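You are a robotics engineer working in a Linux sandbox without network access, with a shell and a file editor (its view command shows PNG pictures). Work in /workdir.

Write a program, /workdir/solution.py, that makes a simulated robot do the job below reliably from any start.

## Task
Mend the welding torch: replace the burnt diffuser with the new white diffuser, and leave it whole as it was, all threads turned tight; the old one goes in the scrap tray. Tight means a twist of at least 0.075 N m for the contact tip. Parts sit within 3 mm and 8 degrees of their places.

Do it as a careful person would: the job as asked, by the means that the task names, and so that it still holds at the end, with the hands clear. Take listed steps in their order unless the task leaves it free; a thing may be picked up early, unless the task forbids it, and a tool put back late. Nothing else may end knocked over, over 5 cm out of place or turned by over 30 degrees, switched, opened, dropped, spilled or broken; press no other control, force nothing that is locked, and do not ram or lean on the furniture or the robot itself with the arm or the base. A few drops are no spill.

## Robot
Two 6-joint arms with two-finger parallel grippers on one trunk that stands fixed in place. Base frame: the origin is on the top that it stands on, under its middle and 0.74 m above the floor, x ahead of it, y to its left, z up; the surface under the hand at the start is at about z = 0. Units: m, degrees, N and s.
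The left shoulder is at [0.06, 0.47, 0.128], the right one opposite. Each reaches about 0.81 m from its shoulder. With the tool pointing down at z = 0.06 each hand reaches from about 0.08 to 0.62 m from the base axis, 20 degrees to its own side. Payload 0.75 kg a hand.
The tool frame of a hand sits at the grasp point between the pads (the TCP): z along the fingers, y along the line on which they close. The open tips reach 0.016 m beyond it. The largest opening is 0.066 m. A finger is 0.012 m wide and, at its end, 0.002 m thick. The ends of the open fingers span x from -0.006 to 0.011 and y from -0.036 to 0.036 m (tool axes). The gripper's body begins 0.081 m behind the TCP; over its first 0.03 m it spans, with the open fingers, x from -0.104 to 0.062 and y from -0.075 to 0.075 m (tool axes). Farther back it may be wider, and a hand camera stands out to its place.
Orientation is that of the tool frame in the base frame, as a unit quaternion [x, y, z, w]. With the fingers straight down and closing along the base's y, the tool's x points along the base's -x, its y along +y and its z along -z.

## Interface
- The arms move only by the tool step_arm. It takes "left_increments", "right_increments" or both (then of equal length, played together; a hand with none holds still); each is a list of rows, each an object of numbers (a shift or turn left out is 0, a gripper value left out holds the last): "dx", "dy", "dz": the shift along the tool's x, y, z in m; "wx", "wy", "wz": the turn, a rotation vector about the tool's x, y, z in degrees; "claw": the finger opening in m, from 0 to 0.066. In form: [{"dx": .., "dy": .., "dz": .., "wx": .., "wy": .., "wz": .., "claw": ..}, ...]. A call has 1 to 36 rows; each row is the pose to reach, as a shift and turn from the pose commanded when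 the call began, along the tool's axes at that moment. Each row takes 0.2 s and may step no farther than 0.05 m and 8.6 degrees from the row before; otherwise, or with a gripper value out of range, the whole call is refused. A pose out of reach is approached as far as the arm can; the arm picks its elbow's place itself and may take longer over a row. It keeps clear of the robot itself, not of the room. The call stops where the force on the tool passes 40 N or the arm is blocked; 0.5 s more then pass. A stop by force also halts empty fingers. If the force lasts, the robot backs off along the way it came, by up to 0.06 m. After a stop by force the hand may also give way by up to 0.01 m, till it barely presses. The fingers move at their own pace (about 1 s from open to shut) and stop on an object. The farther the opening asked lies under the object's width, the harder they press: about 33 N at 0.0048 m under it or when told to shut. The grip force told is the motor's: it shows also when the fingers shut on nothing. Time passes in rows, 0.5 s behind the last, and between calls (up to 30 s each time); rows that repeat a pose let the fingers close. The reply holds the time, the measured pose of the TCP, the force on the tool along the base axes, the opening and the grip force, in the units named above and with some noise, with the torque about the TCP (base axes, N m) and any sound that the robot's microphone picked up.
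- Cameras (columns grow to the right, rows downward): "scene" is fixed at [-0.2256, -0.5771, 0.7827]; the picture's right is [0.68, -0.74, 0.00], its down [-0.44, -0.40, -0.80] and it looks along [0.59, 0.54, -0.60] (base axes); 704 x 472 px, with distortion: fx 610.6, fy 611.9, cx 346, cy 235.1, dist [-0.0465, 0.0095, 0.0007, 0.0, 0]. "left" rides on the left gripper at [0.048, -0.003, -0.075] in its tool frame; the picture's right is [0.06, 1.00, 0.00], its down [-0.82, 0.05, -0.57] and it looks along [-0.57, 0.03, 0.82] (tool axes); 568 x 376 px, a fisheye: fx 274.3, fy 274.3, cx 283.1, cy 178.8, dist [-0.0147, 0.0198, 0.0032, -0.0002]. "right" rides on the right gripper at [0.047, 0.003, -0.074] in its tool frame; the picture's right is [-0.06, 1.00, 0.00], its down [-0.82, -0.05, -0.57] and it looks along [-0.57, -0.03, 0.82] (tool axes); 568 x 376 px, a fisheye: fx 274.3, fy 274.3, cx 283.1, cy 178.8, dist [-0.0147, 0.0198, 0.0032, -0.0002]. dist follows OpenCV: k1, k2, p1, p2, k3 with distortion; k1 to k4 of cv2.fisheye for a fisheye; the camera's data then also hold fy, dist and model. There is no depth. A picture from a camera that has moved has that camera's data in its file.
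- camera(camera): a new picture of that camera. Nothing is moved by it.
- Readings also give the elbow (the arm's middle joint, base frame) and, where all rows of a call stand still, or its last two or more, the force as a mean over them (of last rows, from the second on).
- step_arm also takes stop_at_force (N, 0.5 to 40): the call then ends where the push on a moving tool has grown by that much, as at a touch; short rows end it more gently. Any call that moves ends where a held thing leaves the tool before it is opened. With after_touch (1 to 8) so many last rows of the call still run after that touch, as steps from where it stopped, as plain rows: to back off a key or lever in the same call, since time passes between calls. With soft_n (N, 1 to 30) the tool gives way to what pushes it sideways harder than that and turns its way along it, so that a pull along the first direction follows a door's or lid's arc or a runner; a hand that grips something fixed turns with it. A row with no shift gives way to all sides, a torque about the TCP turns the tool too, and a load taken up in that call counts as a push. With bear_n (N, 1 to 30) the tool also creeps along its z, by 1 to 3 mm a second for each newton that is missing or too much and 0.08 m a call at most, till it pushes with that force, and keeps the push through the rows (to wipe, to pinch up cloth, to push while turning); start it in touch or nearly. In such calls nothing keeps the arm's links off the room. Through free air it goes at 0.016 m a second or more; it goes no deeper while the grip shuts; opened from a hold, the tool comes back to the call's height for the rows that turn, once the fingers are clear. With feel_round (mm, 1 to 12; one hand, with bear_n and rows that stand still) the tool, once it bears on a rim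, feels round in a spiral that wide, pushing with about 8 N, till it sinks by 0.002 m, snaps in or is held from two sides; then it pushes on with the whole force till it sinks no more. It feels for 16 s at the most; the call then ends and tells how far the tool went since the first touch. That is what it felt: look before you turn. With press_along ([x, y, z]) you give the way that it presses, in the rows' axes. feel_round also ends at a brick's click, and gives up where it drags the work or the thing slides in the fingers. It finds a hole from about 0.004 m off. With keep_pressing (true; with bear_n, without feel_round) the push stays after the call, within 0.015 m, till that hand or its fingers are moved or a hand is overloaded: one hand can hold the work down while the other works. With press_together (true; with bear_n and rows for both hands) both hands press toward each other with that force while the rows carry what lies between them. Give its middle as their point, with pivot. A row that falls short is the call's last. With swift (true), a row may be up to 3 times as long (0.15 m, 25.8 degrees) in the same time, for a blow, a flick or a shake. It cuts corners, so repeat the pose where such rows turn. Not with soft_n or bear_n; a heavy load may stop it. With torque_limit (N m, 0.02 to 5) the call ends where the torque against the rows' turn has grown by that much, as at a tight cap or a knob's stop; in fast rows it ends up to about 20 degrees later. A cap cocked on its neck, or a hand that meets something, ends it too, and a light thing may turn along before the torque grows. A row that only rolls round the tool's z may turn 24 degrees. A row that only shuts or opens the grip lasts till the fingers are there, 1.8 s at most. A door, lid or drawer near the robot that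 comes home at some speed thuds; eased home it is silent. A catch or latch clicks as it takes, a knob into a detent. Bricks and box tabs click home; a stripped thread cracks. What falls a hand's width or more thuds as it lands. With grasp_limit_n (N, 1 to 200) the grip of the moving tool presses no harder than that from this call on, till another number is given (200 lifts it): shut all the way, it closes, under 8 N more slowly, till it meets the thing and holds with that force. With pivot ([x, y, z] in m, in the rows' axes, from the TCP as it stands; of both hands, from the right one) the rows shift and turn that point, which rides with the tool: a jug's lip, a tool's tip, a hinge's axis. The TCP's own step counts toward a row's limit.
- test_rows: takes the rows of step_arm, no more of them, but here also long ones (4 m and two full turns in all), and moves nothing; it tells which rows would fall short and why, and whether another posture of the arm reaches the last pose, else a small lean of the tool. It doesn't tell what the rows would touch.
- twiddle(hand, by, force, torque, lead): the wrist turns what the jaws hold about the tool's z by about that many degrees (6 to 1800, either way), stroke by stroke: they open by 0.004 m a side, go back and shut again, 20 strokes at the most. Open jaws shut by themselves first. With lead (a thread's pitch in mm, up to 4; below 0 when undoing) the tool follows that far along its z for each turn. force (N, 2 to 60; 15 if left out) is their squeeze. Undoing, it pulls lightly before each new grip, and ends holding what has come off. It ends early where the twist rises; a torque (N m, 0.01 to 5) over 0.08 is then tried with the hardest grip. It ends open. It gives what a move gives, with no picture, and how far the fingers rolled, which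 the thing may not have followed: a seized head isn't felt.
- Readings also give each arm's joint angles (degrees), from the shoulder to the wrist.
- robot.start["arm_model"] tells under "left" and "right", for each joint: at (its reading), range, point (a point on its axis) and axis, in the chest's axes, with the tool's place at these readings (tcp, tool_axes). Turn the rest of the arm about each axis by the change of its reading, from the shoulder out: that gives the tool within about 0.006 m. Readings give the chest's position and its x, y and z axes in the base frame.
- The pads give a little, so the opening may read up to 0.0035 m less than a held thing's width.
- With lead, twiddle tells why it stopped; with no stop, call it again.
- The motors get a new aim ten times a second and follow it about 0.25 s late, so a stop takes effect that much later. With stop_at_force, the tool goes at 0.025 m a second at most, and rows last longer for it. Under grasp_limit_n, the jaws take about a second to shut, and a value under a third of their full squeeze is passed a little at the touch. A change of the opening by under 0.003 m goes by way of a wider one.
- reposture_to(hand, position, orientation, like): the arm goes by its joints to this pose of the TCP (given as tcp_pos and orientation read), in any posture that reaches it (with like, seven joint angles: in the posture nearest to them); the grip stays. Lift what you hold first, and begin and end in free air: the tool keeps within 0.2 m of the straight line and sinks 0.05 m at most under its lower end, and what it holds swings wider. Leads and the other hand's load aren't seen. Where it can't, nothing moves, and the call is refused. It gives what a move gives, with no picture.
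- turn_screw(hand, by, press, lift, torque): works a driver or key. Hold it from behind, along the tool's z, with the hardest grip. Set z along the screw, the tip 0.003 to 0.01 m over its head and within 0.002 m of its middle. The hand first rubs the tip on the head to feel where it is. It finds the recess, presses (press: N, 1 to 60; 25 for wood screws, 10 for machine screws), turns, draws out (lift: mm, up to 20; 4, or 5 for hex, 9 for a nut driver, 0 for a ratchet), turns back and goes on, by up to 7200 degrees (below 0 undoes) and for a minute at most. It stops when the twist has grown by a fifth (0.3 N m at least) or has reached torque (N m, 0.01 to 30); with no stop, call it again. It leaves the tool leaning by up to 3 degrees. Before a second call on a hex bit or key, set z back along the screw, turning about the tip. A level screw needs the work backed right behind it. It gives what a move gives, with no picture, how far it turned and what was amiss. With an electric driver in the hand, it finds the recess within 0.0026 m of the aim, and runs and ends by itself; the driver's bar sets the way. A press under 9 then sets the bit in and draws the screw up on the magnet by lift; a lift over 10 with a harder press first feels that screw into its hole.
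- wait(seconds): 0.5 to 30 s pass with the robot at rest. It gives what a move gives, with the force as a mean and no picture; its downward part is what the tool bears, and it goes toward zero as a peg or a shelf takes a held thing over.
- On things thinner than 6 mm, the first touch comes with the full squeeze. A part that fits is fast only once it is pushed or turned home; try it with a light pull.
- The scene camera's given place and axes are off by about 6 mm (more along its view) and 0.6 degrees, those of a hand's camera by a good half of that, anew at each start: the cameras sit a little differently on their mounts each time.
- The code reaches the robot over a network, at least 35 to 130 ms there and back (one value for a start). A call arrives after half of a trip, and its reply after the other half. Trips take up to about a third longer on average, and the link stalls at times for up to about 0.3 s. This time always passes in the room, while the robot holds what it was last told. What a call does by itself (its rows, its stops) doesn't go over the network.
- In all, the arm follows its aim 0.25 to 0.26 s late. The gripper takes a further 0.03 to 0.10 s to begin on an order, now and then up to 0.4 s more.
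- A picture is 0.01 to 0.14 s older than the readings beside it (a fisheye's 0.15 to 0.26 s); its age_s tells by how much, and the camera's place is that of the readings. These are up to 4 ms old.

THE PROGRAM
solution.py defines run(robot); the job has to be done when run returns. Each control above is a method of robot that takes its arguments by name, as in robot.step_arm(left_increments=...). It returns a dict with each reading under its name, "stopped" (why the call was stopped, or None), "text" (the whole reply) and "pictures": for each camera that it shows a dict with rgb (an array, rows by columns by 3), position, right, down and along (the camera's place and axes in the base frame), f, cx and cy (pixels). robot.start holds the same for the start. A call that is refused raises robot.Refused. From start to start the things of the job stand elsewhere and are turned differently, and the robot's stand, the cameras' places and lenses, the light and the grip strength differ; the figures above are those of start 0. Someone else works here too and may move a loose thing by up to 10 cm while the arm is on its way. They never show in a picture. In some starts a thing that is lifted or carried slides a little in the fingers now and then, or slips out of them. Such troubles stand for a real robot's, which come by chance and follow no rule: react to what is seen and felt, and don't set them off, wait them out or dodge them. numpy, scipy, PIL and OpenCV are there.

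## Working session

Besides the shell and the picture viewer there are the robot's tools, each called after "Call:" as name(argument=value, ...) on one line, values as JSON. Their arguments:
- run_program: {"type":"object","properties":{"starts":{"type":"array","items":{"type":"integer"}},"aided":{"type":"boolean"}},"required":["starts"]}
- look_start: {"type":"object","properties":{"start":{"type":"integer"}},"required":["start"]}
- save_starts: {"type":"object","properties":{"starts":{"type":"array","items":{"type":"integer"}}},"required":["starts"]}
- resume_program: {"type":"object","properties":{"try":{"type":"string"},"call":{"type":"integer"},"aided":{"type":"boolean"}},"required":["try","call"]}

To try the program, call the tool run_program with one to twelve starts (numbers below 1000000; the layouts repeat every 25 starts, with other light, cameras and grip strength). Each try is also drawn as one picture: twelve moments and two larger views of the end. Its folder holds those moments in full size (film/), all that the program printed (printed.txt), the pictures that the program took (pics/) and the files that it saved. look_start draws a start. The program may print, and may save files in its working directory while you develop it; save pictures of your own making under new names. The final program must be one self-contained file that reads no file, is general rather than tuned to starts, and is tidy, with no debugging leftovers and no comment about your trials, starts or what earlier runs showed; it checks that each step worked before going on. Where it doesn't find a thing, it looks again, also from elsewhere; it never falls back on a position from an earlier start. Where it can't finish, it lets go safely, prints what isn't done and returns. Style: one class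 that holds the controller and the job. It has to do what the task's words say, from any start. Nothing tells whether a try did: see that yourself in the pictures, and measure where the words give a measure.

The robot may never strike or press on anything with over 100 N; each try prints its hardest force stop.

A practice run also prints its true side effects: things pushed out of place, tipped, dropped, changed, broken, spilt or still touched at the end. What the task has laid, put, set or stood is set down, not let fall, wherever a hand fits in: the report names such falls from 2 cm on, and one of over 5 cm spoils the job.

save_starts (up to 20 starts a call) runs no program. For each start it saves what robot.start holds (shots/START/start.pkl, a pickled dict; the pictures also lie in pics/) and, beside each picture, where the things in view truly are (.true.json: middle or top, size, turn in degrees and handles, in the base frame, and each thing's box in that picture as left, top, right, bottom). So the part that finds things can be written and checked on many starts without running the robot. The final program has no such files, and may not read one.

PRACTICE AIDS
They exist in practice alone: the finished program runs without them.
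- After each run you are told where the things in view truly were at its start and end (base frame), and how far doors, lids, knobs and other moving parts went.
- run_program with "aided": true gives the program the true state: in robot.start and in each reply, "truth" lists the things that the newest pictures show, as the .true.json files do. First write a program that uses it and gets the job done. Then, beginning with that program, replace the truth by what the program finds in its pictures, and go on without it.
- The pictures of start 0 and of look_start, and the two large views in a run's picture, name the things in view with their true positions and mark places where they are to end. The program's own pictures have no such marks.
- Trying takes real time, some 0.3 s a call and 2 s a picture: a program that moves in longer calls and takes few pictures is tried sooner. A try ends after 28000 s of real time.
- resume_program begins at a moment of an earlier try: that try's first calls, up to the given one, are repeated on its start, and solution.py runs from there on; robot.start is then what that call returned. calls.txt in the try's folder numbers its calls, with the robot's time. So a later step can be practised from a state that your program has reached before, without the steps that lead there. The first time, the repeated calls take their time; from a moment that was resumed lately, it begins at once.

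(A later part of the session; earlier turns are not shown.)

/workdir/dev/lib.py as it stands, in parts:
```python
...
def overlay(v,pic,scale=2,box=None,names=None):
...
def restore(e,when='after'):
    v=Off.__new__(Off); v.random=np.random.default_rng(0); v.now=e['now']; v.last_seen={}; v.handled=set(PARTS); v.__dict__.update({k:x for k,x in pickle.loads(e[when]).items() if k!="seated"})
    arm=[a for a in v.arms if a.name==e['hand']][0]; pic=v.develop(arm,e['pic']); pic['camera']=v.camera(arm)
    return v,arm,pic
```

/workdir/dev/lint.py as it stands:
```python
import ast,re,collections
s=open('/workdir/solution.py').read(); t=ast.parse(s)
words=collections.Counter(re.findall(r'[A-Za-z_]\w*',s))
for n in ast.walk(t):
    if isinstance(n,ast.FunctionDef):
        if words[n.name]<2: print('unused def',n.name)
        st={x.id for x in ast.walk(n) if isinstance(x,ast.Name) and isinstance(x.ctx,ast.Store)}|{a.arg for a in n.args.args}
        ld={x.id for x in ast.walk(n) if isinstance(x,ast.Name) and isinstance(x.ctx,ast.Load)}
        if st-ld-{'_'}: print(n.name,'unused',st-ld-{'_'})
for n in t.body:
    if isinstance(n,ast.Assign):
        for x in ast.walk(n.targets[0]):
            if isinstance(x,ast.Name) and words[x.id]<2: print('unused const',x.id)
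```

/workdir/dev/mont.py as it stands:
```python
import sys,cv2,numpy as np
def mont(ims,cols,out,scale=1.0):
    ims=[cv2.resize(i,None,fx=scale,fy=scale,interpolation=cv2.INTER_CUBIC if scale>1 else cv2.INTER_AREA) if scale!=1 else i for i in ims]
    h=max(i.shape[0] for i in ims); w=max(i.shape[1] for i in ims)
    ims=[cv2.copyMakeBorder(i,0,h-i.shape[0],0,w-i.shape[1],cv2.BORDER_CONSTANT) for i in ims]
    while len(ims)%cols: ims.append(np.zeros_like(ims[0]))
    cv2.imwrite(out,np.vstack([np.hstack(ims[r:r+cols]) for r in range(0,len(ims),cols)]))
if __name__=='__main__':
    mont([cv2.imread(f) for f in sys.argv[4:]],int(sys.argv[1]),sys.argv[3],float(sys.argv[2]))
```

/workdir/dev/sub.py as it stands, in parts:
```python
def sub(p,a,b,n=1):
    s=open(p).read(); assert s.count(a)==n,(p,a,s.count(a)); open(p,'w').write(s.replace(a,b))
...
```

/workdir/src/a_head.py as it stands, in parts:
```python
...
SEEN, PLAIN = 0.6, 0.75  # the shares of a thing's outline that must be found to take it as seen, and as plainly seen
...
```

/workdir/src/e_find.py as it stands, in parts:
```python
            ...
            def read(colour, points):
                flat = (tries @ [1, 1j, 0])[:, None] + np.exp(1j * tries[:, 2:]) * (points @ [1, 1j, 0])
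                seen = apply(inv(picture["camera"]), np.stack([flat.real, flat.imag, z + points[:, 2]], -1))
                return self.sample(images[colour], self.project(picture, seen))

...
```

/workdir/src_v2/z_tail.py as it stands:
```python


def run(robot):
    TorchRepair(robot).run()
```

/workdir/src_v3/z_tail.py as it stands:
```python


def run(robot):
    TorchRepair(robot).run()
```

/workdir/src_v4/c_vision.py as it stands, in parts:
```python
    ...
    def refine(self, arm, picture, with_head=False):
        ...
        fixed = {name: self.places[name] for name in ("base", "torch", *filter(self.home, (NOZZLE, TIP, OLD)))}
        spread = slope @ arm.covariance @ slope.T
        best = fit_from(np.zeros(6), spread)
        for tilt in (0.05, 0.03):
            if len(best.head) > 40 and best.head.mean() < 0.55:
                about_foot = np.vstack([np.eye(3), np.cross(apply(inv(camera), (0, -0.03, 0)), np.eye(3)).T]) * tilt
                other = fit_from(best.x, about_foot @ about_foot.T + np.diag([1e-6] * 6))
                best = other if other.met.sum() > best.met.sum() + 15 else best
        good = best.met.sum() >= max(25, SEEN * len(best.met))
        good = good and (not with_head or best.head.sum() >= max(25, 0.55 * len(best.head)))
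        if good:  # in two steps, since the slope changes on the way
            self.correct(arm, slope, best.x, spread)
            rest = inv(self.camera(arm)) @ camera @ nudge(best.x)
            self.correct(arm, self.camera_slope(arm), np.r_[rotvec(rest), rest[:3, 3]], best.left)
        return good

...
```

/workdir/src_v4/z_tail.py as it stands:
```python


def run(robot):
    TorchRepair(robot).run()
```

```bash
cd /workdir && sed -n 263,330p runs/033_start7/debug.txt | grep -v "settle\|feed" | cut -c1-160; cat src/e_find.py | sed -n 1,110p; cat dev/lg.sh; ls dev/*.py | wc -l; grep -h "^\[.*refine" runs/033_start*/debug.txt | awk '{r=$5/$6; b=int(r*20); h[b]++} END{for(i=0;i<=20;i++) if(h[i]) printf "%.2f:%d ", i/20, h[i]; print ""}'
```

```text
[161 258s] trouble the old diffuser couldn't be made out
[171 269s] MARK old call 171 cpu 22
[171 269s] carry old diffuser left 42 0.97 [ -51. -239.    4.]
[171 269s] travel left 0 0 0.85 1.0 [ 65.   5. 101.   7.  32.  -7.]
[174 272s] refine left 55 100 53 92 [-0.13  0.13  0.05] [ 0.5  0.9 -1.4]
[174 272s] LOOK 17 left False tcp [ -2.    3.4 186.8] err [ 1.6  0.7 -0.4 -1.8 -0.3 -0.4]
[174 272s]       TRUE tip [ -28. -498.  253.] tilt 1 yaw -30.0 | mine-true (array([-1. , -0.3,  0.4]), 0.5)
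[174 272s] travel left 0 0 0.85 1.0 [ 65.   5. 101.   7.  32.  -7.]
[177 274s] refine left 69 100 58 87 [-0.15  0.16  0.05] [ 0.5  0.7 -1.1]
[177 274s] LOOK 18 left True tcp [ -0.7   5.1 187. ] err [ 1.4  0.7 -0.4 -1.8 -0.5 -0.6]
[177 274s]       TRUE tip [ -28. -498.  252.] tilt 1 yaw -30.0 | mine-true (array([-1.1, -0.3,  1.1]), 0.4)
[184 282s] refine left 124 206 83 160 [-0.15  0.13  0.13] [ 0.1 -0.3 -0.2]
[184 282s] refine left 133 209 87 163 [-0.45  0.1   0.16] [ 0.1 -0.8 -0.6]
[184 282s] refine left 132 209 86 163 [-0.44  0.08  0.19] [ 0.1 -0.8 -0.6]
[184 282s] LOOK 19 left True tcp [ -0.9   4.5 145.9] err [ 1.1  0.6 -0.2 -1.8 -0.7 -0.9]
[184 282s]       TRUE tip [ -29. -498.  252.] tilt 1 yaw -30.0 | mine-true (array([-0.3, -0.2,  0.3]), 0.4)
[187 286s] grip old diffuser 0.0173
[191 291s] travel left 0 0 0.85 1.0 [81. 30. 55.  0. 66. 82.]
[194 295s] locate old diffuser 41 54 [0.1 0.1 0. ] [0.7 0.  0.3]
[194 295s] locate old diffuser 40 55 [0. 0. 0.] [ 0.5 -0.   0.3]
[194 295s] locate old diffuser 40 55 [0. 0. 0.] [0.6 0.  5. ]
[194 295s] locate old diffuser 40 55 [0. 0. 0.] [0.6 0.  9.7]
[194 295s] refine left 79 121 0 0 [ 0.25 -0.09  0.08] [-0.5 -1.8 -1.9]
[194 295s] LOOK 20 left True tcp [-107.8 -120.9  210.1] err [ 1.3  0.7 -0.3 -1.6 -0.7 -0.9]
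[194 295s]       TRUE tip [ -29. -498.  251.] tilt 1 yaw -30.0 | mine-true (array([-0.5, -0.1,  0.9]), 0.3)
[194 295s]       TRUE old diffuser [-109. -126.  201.] tilt 44 yaw -37.0 | mine-true (array([-2. ,  0.4,  0.4]), 44.7)
[194 295s] search tray [(0.43, [-39.0, -283.0]), (0.4, [-45.0, -255.0]), (0.4, [-46.0, -287.0]), (0.4, [-48.0, -298.0]), (0.4, [-47.0, -297.0])]
[194 295s] locate tray 60 77 [-0.   0.   0.1] [1.1 0.2 0. ]
[194 295s] locate tray 39 66 [-0.  -0.   2.7] [31.8  2.8 -0. ]
[194 295s] locate tray 61 77 [ 0.  -0.   2.6] [ 13.2 -42.5   0. ]
[194 295s] spotted tray 0.74 [ -49.9 -239.4    0. ] [0. 0. 1.]
[194 295s] travel left 0 0 0.85 1.0 [77. 60. 32.  5. 45. -4.]
[197 301s] locate old diffuser 47 55 [-0.   0.1  0. ] [ 0.3 -0.   0.4]
[197 301s] refine left 0 0 0 0 [0. 0. 0.] [0. 0. 0.]
[197 301s] LOOK 21 left False tcp [ -50.1 -236.6   56.8] err [ 1.3  0.7 -0.3 -1.6 -0.7 -0.9]
[197 301s]       TRUE old diffuser [ -45. -240.   47.] tilt 0 yaw -98.0 | mine-true (array([-4.5,  0.2, -0.1]), 0.2)
[197 301s] tray overlap 0.89

    # ---- Finding ----

    def look(self, arm):
        """Takes a picture and corrects from it the arm's error estimate and the held part's place in the hand."""
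        self.now = self.robot.wait(seconds=0.5)
        self.check_hold(arm)
        picture = self.develop(arm, self.robot.camera(camera=arm.name)["pictures"][arm.name])
        moved, arm.seen_at = min(np.abs(self.joints(arm) - arm.seen_at).max(), 1), self.joints(arm)
        wander = np.repeat([0.0007 + 0.0026 * moved, 0, 0.0002 + 0.0008 * moved], [6, 6, 3])
        arm.covariance = arm.covariance + np.diag(wander ** 2)
        if arm.part:
            picture["camera"] = self.camera(arm)
            self.follow_grasp(arm, picture)
        picture["sure"] = arm.tied and self.refine(arm, picture)
        picture["camera"] = self.camera(arm)
        return picture

    def views(self, arm, targets, distance):
        """Looks at each place on the table in turn, from the near side and from the far side."""
        for target, heading in product(targets, (0, 180)):
            reach = target - self.shoulder(arm)
            azimuth = np.degrees(np.arctan2(reach[1], reach[0]))
            back = frame(-apply(arm.mount, distance * unit(np.array([0, -0.4, 1]))))
            for tilt in (0, 10, 20, 30, 40):
                q = self.solve(arm, tool(target, azimuth, tilt) @ spin(azimuth - heading) @ back)
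                if q is not None and q[2] > 0.5 and self.clearance(arm, q, 0.066) > 3:
                    self.go(arm, q, None if arm.part else 0.066)
                    yield self.look(arm)
                    break

    def likeness(self, picture, name, colour):
        """For each pixel, from -1 to 1, whether it has the colour rather than that of what is known there."""
        seen, shows = tones(picture["smooth"]), ~picture["hidden"]
        green = seen[shows][:, 1] - seen[shows][:, ::2].max(1)
        table = np.median(seen[shows][green >= np.percentile(green, 80)], axis=0)
        numbers, drawn = self.draw(picture, self.in_view(picture["camera"], **{name: None}))
        known = tones([d.colour or colour for d in drawn])[numbers]
        step, change = tones(colour) - known, seen - table + tones(TABLE) - known
        size = np.maximum(norm(step, axis=2), 1e-3)
        along = (change * step).sum(2) / size ** 2
        astray = norm(change - along[..., None] * step, axis=2) / size
        likeness = np.clip(2 * along - 1, -1, 1) * np.exp(-(astray / 1.2) ** 2) * (shows & (size > 0.1))
        likeness[[0, -1]] = likeness[:, [0, -1]] = 0
        return np.float32(likeness)

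    def probes(self, pieces, posture):
        """Points just inside some pieces, and points round their foot."""
        corners = apply(posture, np.vstack([p.points for p in pieces]))
        low, high = corners.min(0), corners.max(0)
        points = self.random.uniform(low, high, (1000, 3))
        depths = outside(pieces, apply(inv(posture), points))
        half, ring = (high - low)[:2] / 2, lathe([(1, 0)]).points[:, :2]
        ring = ring / np.abs(ring).max(1, keepdims=True) * (half + np.clip(0.3 * half.min(), 0.004, 0.02))
        around = np.c_[ring + (low + high)[:2] / 2, np.full(len(ring), low[2])]
        return points[np.abs(depths + 0.0017) < 0.0013][:40], around

    def search(self, picture, name, near, radius, posture=STILL):
        """The likeliest places of a thing within a radius of a point, by its colours alone, with scores."""
        solids = [p for p in shape(name, posture) if p.colour and p.planes is not None]
        cues = {colour: self.probes([p for p in solids if p.colour == colour], posture) for colour in
                dict.fromkeys(p.colour for p in solids)} or {PAPER: LEAFLET_RIM}
        if name == NOZZLE and not lies(posture):
            cues = {HOLE: NOZZLE_MOUTH}
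        images = {colour: self.likeness(picture, name, colour) for colour in cues}
        size = min(0.2, norm(np.ptp(np.vstack([inside for inside, _ in cues.values()]), axis=0)[:2]))

        def heights(tries):
            levels = product((0.003, 0.004, 0.008, 0.014) if name in PARTS else (), (-0.006, 0.006))
            return np.max([0 * tries[:, 0]] + [z * (self.distances(np.c_[tries[:, :2] + aside, np.full(
                len(tries), z - 0.0005)], only=("base", "tray")) < 0) for z, aside in levels], axis=0)

        def scores(tries):
            def read(colour, points):
                flat = (tries @ [1, 1j, 0])[:, None] + np.exp(1j * tries[:, 2:]) * (points @ [1, 1j, 0])
                seen = apply(inv(picture["camera"]), np.stack([flat.real, flat.imag, z + points[:, 2]], -1))
                return self.sample(images[colour], self.project(picture, seen))

            z = heights(tries)[:, None]
            if name == "leaflet":
                paper, table = (read(PAPER, points) for points in LEAFLET_RIM)
                return 2.6 * np.clip(np.minimum(paper, -table), 0, 0.5).sum(1) / (15 + (paper * table != 0).sum(1))
            return np.mean([0.6 * read(colour, inside).mean(1) - 0.4 * read(colour, around).mean(1)
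                            for colour, (inside, around) in cues.items()], axis=0)

        span = [radius, radius, 0.7 if name == "leaflet" else np.pi]
        tries = np.r_[near[:2], 0] + self.random.uniform(-1, 1, (32000, 3)) * span
        on_table = np.abs(apply(inv(self.arms[0].base), tries * [1, 1, 0])[:, :2] - [0.31, 0]) < [0.28, 0.64]
        tries = tries[on_table.all(1)]
        marks, found = scores(tries), []
        for _ in range(5):
            best = tries[np.argmax(marks)]
            marks[norm((tries - best) * [1, 1, size / 2 * (name not in PARTS)], axis=1) < max(0.4 * size, 0.015)] = -1
            for scale in (0.12, 0.05, 0.02):
                close = np.vstack([best, best + self.random.normal(size=(500, 3)) * scale * [size, size, span[2]]])
                best = close[np.argmax(scores(close))]
            place = frame((*best[:2], heights(best[None])[0])) @ spin(np.degrees(best[2])) @ posture
            found.append((scores(best[None])[0], place))
        self.note("search", name, [(round(float(s), 2), (p[:2, 3] * 1e3).round().tolist()) for s, p in found])
        return sorted(found, key=lambda pair: -pair[0])

    def make_out(self, picture, name, near, radius):
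        """The place near a point at which a picture best shows a thing, and how well, from 0 to 1."""
        if name == "leaflet":
            return self.search(picture, name, near, radius)[0][::-1]
        expected = [self.places[name]] if name in self.places else []
        if name == "tray":
            place = self.search(picture, name, near, radius)[0][1]
            return max((self.locate(picture, name, guess, guess, (0, 0, 0.1, 0.008, 0.008, 0))
                        for guess in expected + [place, place @ spin(90)]), key=lambda fit: fit[1])
# usage: lg.sh run from_call to_call [exclude regex]
awk -v a=$2 -v b=$3 '{c=substr($1,2)+0; if ($1 ~ /^\[/ && c>=a && c<=b) print}' /workdir/runs/$1/debug.txt | grep -v "${4:-zzzz}" | sed 's/np.float64//g; s/array//g; s/  */ /g; s/^\[\([0-9]*\) [0-9]*s\]/\1/' | cut -c1-${W:-150}
57awk: cmd. line:1: (FILENAME=- FNR=124) fatal: division by zero attempted
```

```bash
cd /workdir && cat dev/lib.py | head -60; grep -h "^\[.*refine" runs/033_start*/debug.txt runs/030_start*/debug.txt runs/026_start*/debug.txt | awk '$6>=40{r=$5/$6; b=int(r*20); h[b]++} END{for(i=0;i<=20;i++) if(h[i]) printf "%.2f:%d ", i/20, h[i]; print ""}'; grep -H -A1 "^\[.*refine" runs/0{26,28,30,33}_start*/debug.txt | grep -B1 "LOOK.*False" | grep refine | awk '$6>=40' | cut -c6-130 | head -50
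```

```text
import sys; sys.path.insert(0,'/workdir/dev')
import pickle, time
from build import source
exec(source())
from cam import start, truth
from mont import mont
np.set_printoptions(precision=4, suppress=True, linewidth=220)
class Off(TorchRepair):
    quiet=False
    def note(self,*w):
        if not self.quiet: print(*w)
def blank(i):
    return Off(SimpleNamespace(start=start(i)))
def overlay(v,pic,scale=2,box=None,names=None):
    things=v.in_view(pic['camera'])
    im=cv2.resize(pic['rgb'][...,::-1],None,fx=scale,fy=scale,interpolation=cv2.INTER_CUBIC)
    E=v.expected_edges(pic,things,{n:p for n,_,p in things})
    uv=v.project(pic,E[:,:3])
    for p,o in zip(uv,E[:,3:5]):
        c=(p+.5)*scale-.5; cv2.line(im,tuple(np.int32(c.round())),tuple(np.int32((c+o*scale*.7).round())),(0,0,255),1)
    cs,_=cv2.findContours(cv2.resize(np.uint8(pic['hidden']),None,fx=scale,fy=scale,interpolation=cv2.INTER_NEAREST),cv2.RETR_LIST,cv2.CHAIN_APPROX_NONE); cv2.drawContours(im,cs,-1,(0,160,0),1)
    return im if box is None else im[box[1]*scale:box[3]*scale,box[0]*scale:box[2]*scale]
def restore(e,when='after'):
    v=Off.__new__(Off); v.random=np.random.default_rng(0); v.now=e['now']; v.last_seen={}; v.handled=set(PARTS); v.__dict__.update({k:x for k,x in pickle.loads(e[when]).items() if k!="seated"})
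    arm=[a for a in v.arms if a.name==e['hand']][0]; pic=v.develop(arm,e['pic']); pic['camera']=v.camera(arm)
    return v,arm,pic
0.35:3 0.45:1 0.50:1 0.55:13 0.60:8 0.65:13 0.70:38 0.75:50 0.80:92 0.85:189 0.90:269 0.95:226 1.00:2 
026_start15/debug.txt:[167 258s] refine right 22 48 0 3 [ 0.73 -0.12  0.01] [-1.2 -4.4 -0.7]
026_start2/debug.txt:[27 94s] refine left 150 255 25 93 [-0.14 -0.25 -0.46] [ 1.2 -0.8 -3.2]
026_start5/debug.txt:[184 272s] refine right 44 75 2 14 [ 0.2  -0.18  0.29] [-0.9 -0.7  0.7]
028_start2/debug.txt:[27 89s] refine left 144 242 17 82 [-0.12 -0.04 -0.39] [ 0.9 -1.3 -2.4]
028_start24/debug.txt:[81 128s] refine left 73 126 16 32 [ 0.12 -0.04  0.06] [-0.9 -0.4 -0.6]
030_start2/debug.txt:[27 94s] refine left 148 255 22 92 [-0.04 -0.15 -0.51] [ 0.8 -0.9 -3. ]
033_start7/debug.txt:[149 248s] refine left 53 94 50 88 [-0.08  0.13  0.06] [ 0.6  0.7 -1. ]
033_start7/debug.txt:[152 250s] refine left 51 94 51 88 [-0.07  0.12  0.07] [ 0.5  0.7 -1.1]
033_start7/debug.txt:[155 253s] refine left 54 97 53 92 [-0.07  0.11  0.04] [ 0.6  0.6 -0.8]
033_start7/debug.txt:[158 255s] refine left 52 93 52 88 [-0.08  0.09  0.06] [ 0.3  0.7 -1. ]
033_start7/debug.txt:[161 258s] refine left 60 102 57 94 [-0.11  0.13  0.05] [ 0.5  0.6 -1.2]
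033_start7/debug.txt:[174 272s] refine left 55 100 53 92 [-0.13  0.13  0.05] [ 0.5  0.9 -1.4]
```

```bash
cd /workdir && cat > dev/t17.py <<'E'
exec(open('/workdir/dev/lib.py').read())
ims=[]
for run,k in (('033_start7',13),('033_start7',19),('030_start2',None)):
    log=pickle.load(open(f'runs/{run}/log.pkl','rb'))
    if k is None: k=[i for i,e in enumerate(log) if e['call']==27][0]
    v,arm,pic=restore(log[k])
    raw=cv2.resize(pic['rgb'][...,::-1],None,fx=2,fy=2,interpolation=cv2.INTER_CUBIC)
    ov=overlay(v,pic)
    ims.append(np.hstack([raw[100:700,250:900],ov[100:700,250:900]]))
cv2.imwrite('v/t17.png',np.vstack(ims))
E
python3 dev/t17.py
```

```text
(no output)
```

View /workdir/v/t17.png

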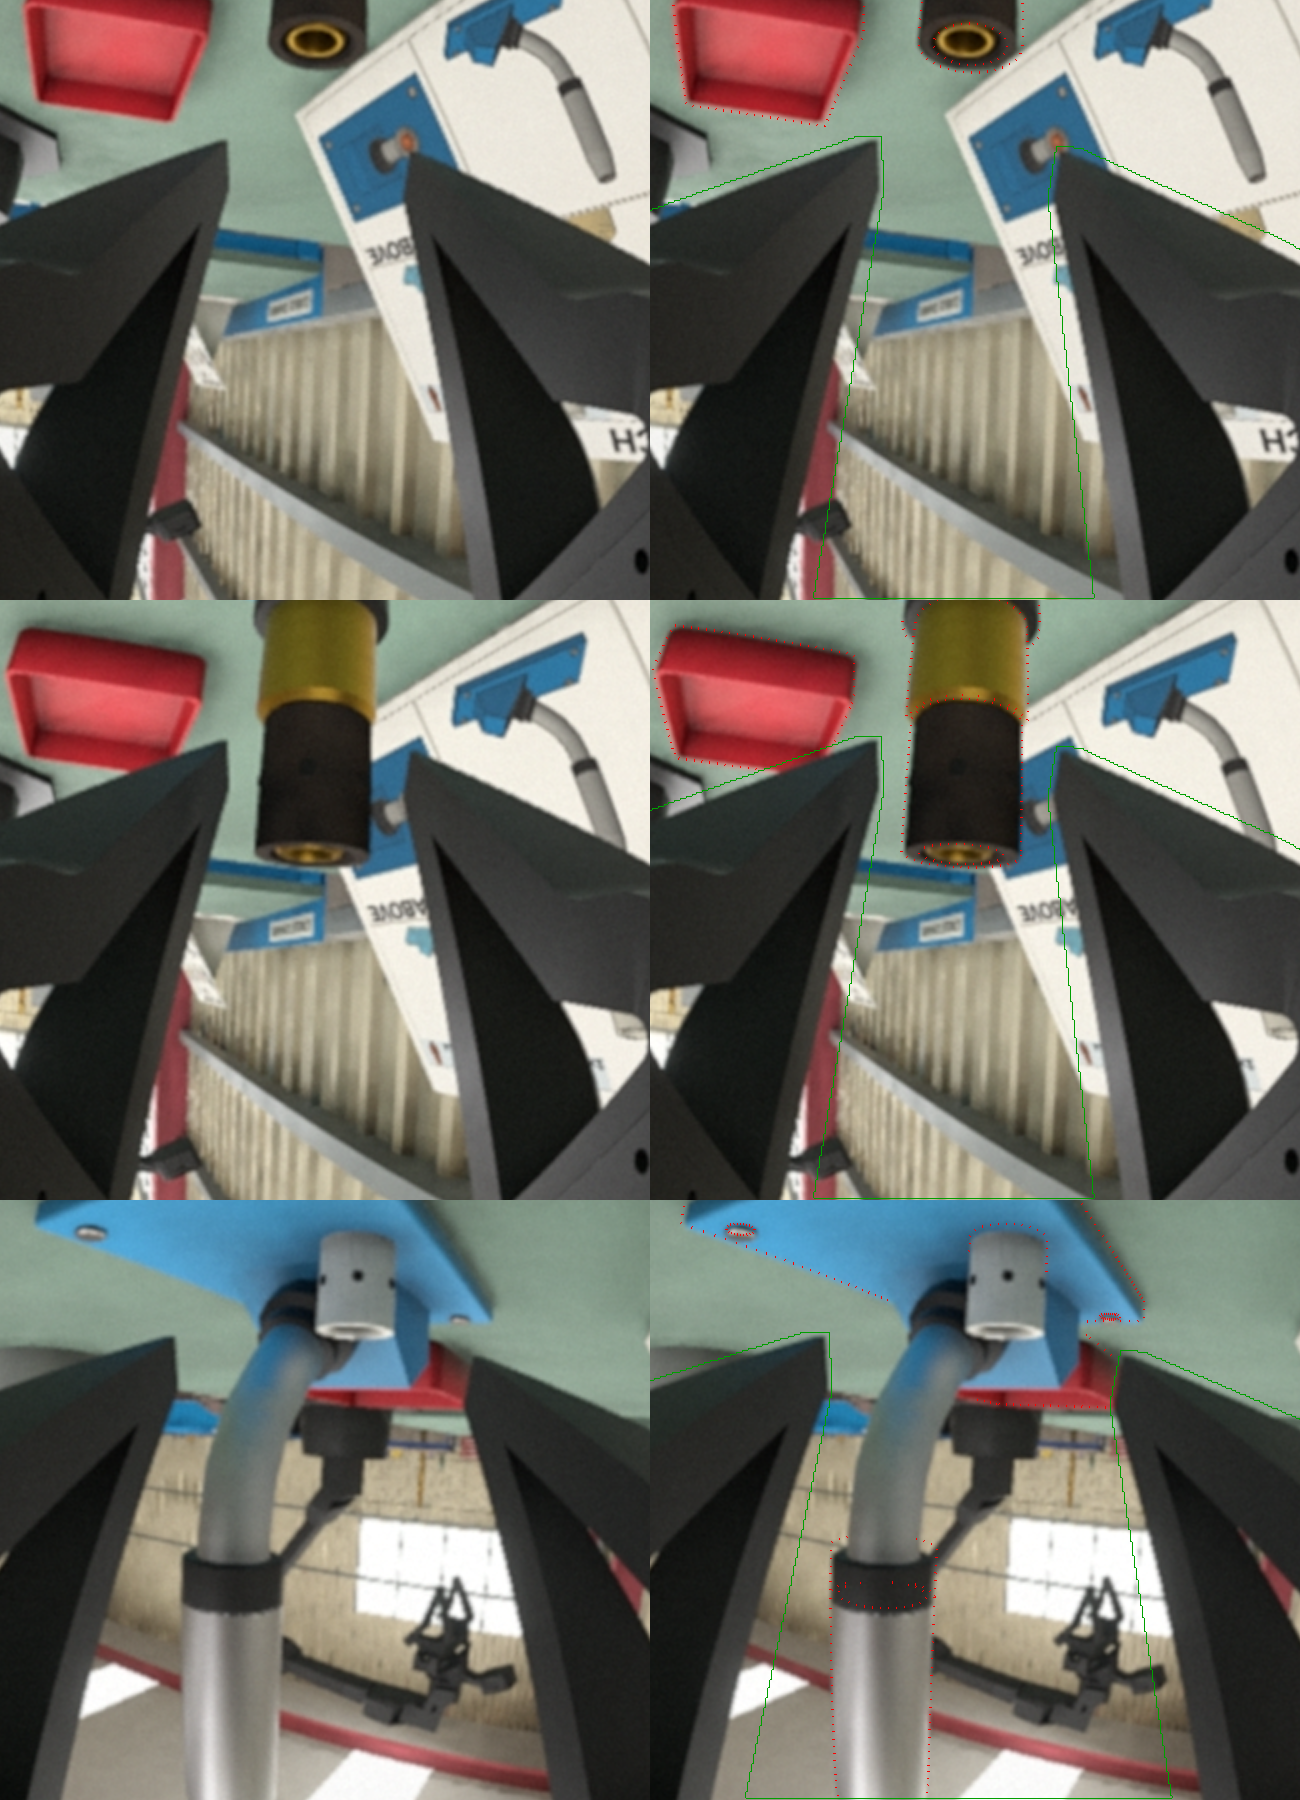

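```bash
cd /workdir && cat dev/sub.py; grep -n "with_head" src/*.py; python3 - <<'E'
exec(open('dev/sub.py').read())
sub(C, """        good = best.met.sum() >= max(25, SEEN * len(best.met))
        good = good and (not with_head or best.head.sum() >= max(25, 0.55 * len(best.head)))
""", """        good = best.met.sum() >= max(25, 0.5 * len(best.met))
        if with_head:
            good = good and best.met.mean() >= SEEN and best.head.sum() >= max(25, 0.55 * len(best.head))
""")
E
sed -n 110,230p src/e_find.py; cat src/d_plan.py
```

```text
def sub(p,a,b,n=1):
    s=open(p).read(); assert s.count(a)==n,(p,a,s.count(a)); open(p,'w').write(s.replace(a,b))
A,B,C,D,E,F=[f'/workdir/src/{x}.py' for x in ('a_head','b_arm','c_vision','d_plan','e_find','f_job')]
src/c_vision.py:181:    def refine(self, arm, picture, with_head=False):
src/c_vision.py:206:        good = good and (not with_head or best.head.sum() >= max(25, 0.55 * len(best.head)))
src/e_find.py:200:        arm.tied = picture["sure"] = score > 0.3 and self.refine(arm, picture, with_head=True)
                        for guess in expected + [place, place @ spin(90)]), key=lambda fit: fit[1])
        part, fits = PARTS[name], []
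        middle = frame(UP * part.length / 2)
        guesses = [place for posture in [STILL] * (name != TIP) + [LYING[name]]
                   for score, place in self.search(picture, name, near, radius, posture)[:4] if score > 0.2]
        if name in (NOZZLE, TIP):
            guesses += [place @ middle @ spin(180, 1) @ inv(middle) for place in guesses if lies(place)]
        for place in guesses + [place for place in expected if not self.on_torch(place)]:
            shift = max(0.0025, 0.06 * part.length * lies(place))
            doubt = (0.005, 0.005, 0.25 * lies(place), shift, shift, 0.0015)
            place, share = self.locate(picture, name, place, frame((place @ middle)[:3, 3]), doubt)
            if self.distances((place @ middle)[None, :3, 3], [name])[0] > part.width / 2 - 0.005:
                fits.append((place, share + 0.1 * (name == NOZZLE and lies(place))))  # one side mirrors its shadow
        if norm(near[:2]) < 0.025 and name in self.handled:
            tipping, turning = 0.03 if name == NOZZLE else 0.004, 0.3 * (name == TIP)
            fits.append(self.locate_along(picture, name, SEATS[name], STEM_TOP - part.seat, tipping, turning))
        for at in expected:  # less has to show of a part that is where it should be
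            fits = [(place, share + 0.12 * (norm((place - at) @ middle[:, 3]) < 0.012)) for place, share in fits]
        return max(fits, key=lambda fit: fit[1], default=(None, 0))

    def spot(self, picture, name, near, radius):
        """Notes a thing's place if the picture shows it, and forgets it if not. Tells whether it shows."""
        place, score = self.make_out(picture, name, near, radius)
        self.places.pop(name, None)
        if score > SEEN:
            self.note_place(name, place)
            self.note("spotted", name, round(score, 2), (place[:3, 3] * 1e3).round(1), place[:3, 2].round(2))
        return score > SEEN

    def note_place(self, name, place):
        self.places[name], self.last_seen[name] = place, place[:3, 3] * [1, 1, 0]

    def seated(self, name):
        """Tells whether a part is on the torch, home or not."""
        return name in self.places and self.on_torch(self.places[name])

    def home(self, name):
        return self.seated(name) and self.places[name][2, 3] < PARTS[name].seat + 0.003

    @staticmethod
    def table_grid(arm):
        return apply(arm.base, [(x, y, 0) for y in (0.1, -0.15, 0.33) for x in (0.3, 0.16, 0.44)])

    def tour(self, name):
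        """Gives pictures, and the points that they aim at, of where a thing was last and then of all the table."""
        targets = [(self.last_seen[name], 2)] if name in self.last_seen else []
        for target, count in targets + [(target, 1) for target in self.table_grid(self.arms[0])]:
            arms = sorted(self.arms, key=lambda arm: norm(target - self.shoulder(arm)) + 0.3 * bool(arm.part))
            for arm in arms[:count]:
                for picture in self.views(arm, [target], 0.33):
                    yield picture, target

    def find(self, name):
        """A thing's place. If it isn't known, looks for it till a picture shows it plainly or all are taken."""
        if name not in self.places:
            best = None, SEEN
            for picture, target in self.tour(name):
                best = max(best, self.make_out(picture, name, target, 0.25), key=lambda fit: fit[1])
                self.note("tour", name, round(best[1], 2), None if best[0] is None else (best[0][:3, 3] * 1e3).round(1))
                if best[1] > (PLAIN if name in PARTS else SEEN):
                    break
            if best[0] is None:
                raise RuntimeError("the %s was not found" % name)
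            self.note_place(name, best[0])
        return self.places[name]

    def check_tray(self, arm):
        """Sees from above where the tray stands now."""
        target = self.last_seen["tray"]
        if not any(self.spot(picture, "tray", target, 0.13) for picture in self.views(arm, [target], 0.33)):
            self.find("tray")

    def tray_in_place(self, picture):
        """Tells whether a picture is red just where the tray should show."""
        numbers, drawn = self.draw(picture, self.in_view(picture["camera"]))
        expected = np.array([d.name == "tray" for d in drawn])[numbers] & ~picture["hidden"]
        red = self.likeness(picture, "tray", RED) > 0
        self.note("tray overlap", round((expected & red).sum() / (1 + (expected | red).sum()), 2))
        return (expected & red).sum() >= 0.65 * (expected | red).sum()

    def find_fixture(self, arm, picture):
        """Ties an arm's frame to the torch's, if the picture shows its base plate and the rack."""
        score, place = self.search(picture, "base", self.table_grid(arm)[0], 0.3)[0]
        before = arm.base, arm.error, arm.covariance, dict(self.places)
        arm.base = inv(place) @ arm.base
        self.places.update({"base": STILL, "torch": STILL}, **{name: SEATS[name] for name in (NOZZLE, TIP, OLD)})
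        marks = apply(inv(self.camera(arm)), [(0, -0.035, 0.008), (-0.05, 0.2, 0.014)])
        nudged = np.array([self.project(picture, apply(inv(nudge(1e-4 * e)), marks)) for e in np.eye(6)])
        slope = (nudged - self.project(picture, marks)).reshape(6, 4).T / 1e-4 @ self.camera_slope(arm)
        self.correct(arm, slope, np.zeros(4), inv(inv(slope @ arm.covariance @ slope.T) + np.eye(4) / 4 ** 2))
        arm.tied = picture["sure"] = score > 0.3 and self.refine(arm, picture, with_head=True)
        if not arm.tied:
            arm.base, arm.error, arm.covariance, self.places = before
        elif not self.other(arm).tied:
            self.other(arm).base = arm.base
        picture["camera"] = self.camera(arm)
        return arm.tied

    def survey(self, arm):
        """Calibrates an arm on its own fingers and on the fixture, and notes the other things in view."""
        calibrated = self.calibrate(arm, self.develop(arm, self.robot.start["pictures"][arm.name]))
        self.rest(self.other(arm))
        self.rest(arm)
        for picture in self.views(arm, self.table_grid(arm), 0.42):
            calibrated = calibrated or self.calibrate(arm, picture)
            picture["camera"] = self.camera(arm)
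            if calibrated and self.find_fixture(arm, picture):
                break
        else:
            raise RuntimeError("the %s hand didn't find the torch" % arm.name)
        for picture in chain([picture], self.views(arm, [np.array([0, 0.04, 0])], 0.36)):
            for name in ("leaflet", "tray", NEW) if picture["sure"] else ():
                place, score = self.make_out(picture, name, (0, 0), 0.35)
                if score > self.best_sighting.get(name, SEEN):
                    self.best_sighting[name] = score
                    self.note_place(name, place)
                    self.note("sighted", name, round(score, 2), (place[:3, 3] * 1e3).round(1), place[:3, 2].round(2))
    # ---- Planning ----

    def distances(self, points, ignore=(), only=SHAPES):
        """How far each point is, at least, from the nearest known thing."""
        nearest = np.full(len(points), np.inf)
        for name, place in self.places.items():
            if name in only and name not in ignore:
                nearest = np.minimum(nearest, outside(SHAPES[name], apply(inv(place), points)))
        return nearest

    def body(self, arm, q, opening):
        """Points of the hand and the forearm, each with its radius and the room that it should have."""
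        pose, _, joints = self.forward(arm, q + arm.error[:6])
        hand, room = hand_points(opening)
        elbow, wrist, flange = joints[2], joints[4], apply(pose, (0, 0, -0.14))
        links = np.vstack([np.linspace(elbow, wrist, 12), np.linspace(wrist, flange, 4)])
        points = apply(frame(arm.error[12:]) @ arm.base, np.vstack([apply(pose, hand), links]))
        return points, np.r_[0 * room, [0.04] * len(links)], np.r_[room, [0.02] * len(links)]

    def clearance(self, arm, q, opening, ignore=(), passing=False, load=None):
        """The smallest ratio of room had to room wanted. A passing hand wants more, also for what it holds."""
        points, radii, room = self.body(arm, q, opening)
        name, grasp = load or (passing and arm.part, arm.grasp)
        if name:
            held = apply(self.pose(arm, q) @ grasp, SHAPES[name][0].points[::2])
            points, radii = np.vstack([points, held]), np.r_[radii, np.zeros(len(held))]
            room = np.r_[room, np.full(len(held), 0.002)]
        nearest = np.minimum(self.distances(points, ignore), points[:, 2])
        in_tool = apply(inv(self.pose(arm, q)), points)
        for angles in (q + arm.error[:6], q):  # the robot itself guards its trunk by the angles as they are read
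            nearest = np.minimum(nearest, outside(TRUNK, apply(self.forward(arm, angles)[0], in_tool)))
        ratio = ((nearest - radii) / (room + 0.012 * passing)).min()
        if passing:
            other = self.other(arm)
            there, thick, _ = self.body(other, self.joints(other), self.opening(other))
            ratio = min(ratio, (cdist(points[::3], there[::3]) - radii[::3, None] - thick[::3]).min() / 0.04)
        return ratio

    @staticmethod
    def grasp_for(name, lean):
        """A part's pose in the tool's frame when it is gripped with the fingers leaning to its axis."""
        return frame(PARTS[name].pad) @ inv(tool((0, 0, PARTS[name].hold), 0, lean))

    @staticmethod
    def on_torch(place):
        return norm(place[:2, 3]) < 0.008 and place[2, 3] > 0.09

    def can_slide(self, name, place):
        """Tells whether a loose part could be slid to a place without meeting anything or falling off an edge."""
        part = PARTS[name]
        middle = apply(place, UP * part.length / 2)
        below = middle - UP * (0.003 + (part.width if lies(place) else part.length) / 2)
        foot = below + [(x, y, 0) for x, y in product((-0.003, 0.003), repeat=2)]
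        borne = below[2] < 0.002 or (self.distances(foot, only=("base", "tray")) < 0).all()
        return borne and self.distances(middle[None], [name])[0] > part.width / 2 - 0.002

    def access(self, arm, name, place, grasp, taking, roll=None, budget=np.inf):
        """The cheapest way for an arm to take a part from a place or to put it there, or None.

        Gives the place turned to suit, the tool's pose there, its opening, the shift that takes it away
        and its joint angles after that shift. Where room is short, a loose part is taken off centre or askew,
        so that the closing fingers draw it in, or is drawn away along the fingers rather than straight up."""
        part, standing, on_torch = PARTS[name], not lies(place), self.on_torch(place)
        loose, ignore = taking and not on_torch, [name] + [n for n in PARTS if on_torch and self.seated(n)]
        turns = [spin(angle) for angle in (range(0, 360, 60 if name == TIP else 10) if standing else (90, 270))]
        if name in (OLD, NEW) and not standing:
            turns += [frame((0, 0, part.length)) @ spin(180, 1) @ turn for turn in turns]
        off_table = frame(UP * (0 if standing else 0.0195 - part.pad[2] - part.width / 2))
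        height = part.length - part.hold + 0.024 if standing else 0.035
        height = max(height, on_torch * (part.entry - place[2, 3]))
        asides = (0, -0.004, 0.004, -0.009, 0.009, -0.016, 0.016) if loose else (0,)
        skews = (0, -18, 18, -35, 35) if loose and not standing else (0,)

        def cramp(room):
            return 3 * max(0, 1.2 - room) + 15 * max(0, 0.4 - room) if room > 0.2 else np.inf

        best = None
        for skew, aside in product(skews, asides):
            opening, options = part.width + SPARE + 2 * abs(aside) + 0.0004 * abs(skew), []
            hand, wanted = hand_points(opening)
            clumsy = 40 * abs(aside) + abs(skew) / 25
            skewed = frame(UP * part.hold) @ spin(skew, 0) @ frame(-UP * part.hold)
            for turned in (place @ turn @ skewed for turn in turns if clumsy < budget and opening < 0.066):
                pose = off_table @ turned @ inv(grasp) @ frame((0, aside, 0))
                reachable = pose[2, 2] < -0.4 and norm(apply(pose, WRIST) - self.shoulder(arm)) < REACH
                if reachable and (not clumsy or self.can_slide(name, inv(off_table) @ pose @ grasp)):
                    points = apply(pose, hand)
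                    least = cramp((np.minimum(self.distances(points, ignore), points[:, 2]) / wanted).min())
                    q = self.solve(arm, pose) if clumsy + least < budget else None
                    if q is not None:
                        strain = clumsy + 0.3 * abs(q[3]) + max(0, 0.6 - q[2]) + max(0, 0.6 - q[4])
                        strain += 0.05 * q[5] ** 2 if roll is None else (q[5] - np.radians(roll)) ** 2
                        options.append((strain, least, turned, pose, q, UP * height))
                        options += [(strain + 0.6, least, turned, pose, q, -0.06 * pose[:3, 2])] * loose
            for cost, least, turned, pose, q, away in sorted(options, key=lambda option: sum(option[:2])):
                if cost + least >= budget:
                    break
                path = [frame(away * share) @ pose for share in np.linspace(0, 1, 5)]
                path = [self.solve(arm, self.within_reach(arm, p, part.pad) if name == TIP else p, q) for p in path]
                if all(q is not None for q in path):
                    rooms = [self.clearance(arm, q, opening, ignore) for q in path]
                    rooms += [self.clearance(arm, q, part.width, ignore, load=(name, grasp)) for q in path[1:] if loose]
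                    cost += cramp(min(rooms))
                    if cost < budget:
                        budget, best = cost, SimpleNamespace(
                            cost=cost, place=turned, pose=pose, opening=opening, away=away, hover=path[-1])
        return best

    def plan(self, arms, name, source=None, goal=None):
        """The arm and the grasp that best take a part from one place to another, or None."""
        best = SimpleNamespace(cost=np.inf)
        for lean, arm in product(LEANS, arms):
            cost, grasp = abs(lean) / 60, self.grasp_for(name, lean)
            for place in (place for place in (goal, source) if place is not None):
                budget = best.cost - cost if cost < best.cost else 0
                access = budget and self.access(arm, name, place, grasp, place is source, budget=budget)
                cost += access.cost if access else np.inf
            if cost < best.cost:
                best = SimpleNamespace(cost=cost, arm=arm, grasp=grasp, lean=lean)
        return best if best.cost < np.inf else None

    def free_spots(self, name, near, lying):
        """Places on the table with room all round for a part to stand, then to lie, the nearest to a point first."""
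        grid = product(np.arange(0.13, 0.46, 0.03), np.arange(-0.36, 0.37, 0.03), [0.01])
        spots = apply(self.arms[0].base, list(grid))
        room = np.minimum(self.distances(spots, [name]), norm(spots[:, :2], axis=1) - 0.05)
        room = np.min([room] + [norm((spots - self.shoulder(arm))[:, :2], axis=1) - 0.16 for arm in self.arms], axis=0)
        apart = np.minimum(self.distances(spots, [name], only=[n for n in PARTS if not self.seated(n)]), 0.16)
        order = np.argsort(norm((spots - near)[:, :2], axis=1) - 2 * np.minimum(room, 0.08) - 2 * apart)
        spots = [frame(spots[i] * [1, 1, 0]) for i in order if room[i] > 0.045][:60]
        laid = [spot @ spin(heading) @ LYING[name] for spot in spots[:40:4] for heading in range(0, 360, 45)]
        return spots * (name != TIP or not lying) + laid * bool(lying)
```

```bash
cd /workdir && python3 dev/build.py final && python3 dev/lint.py && cp solution.py final_v2.py && rm -rf src_v5 && cp -r src src_v5; grep -n "note(\|mark(" solution.py
```

```text
1535 lines
unused def __init__
```

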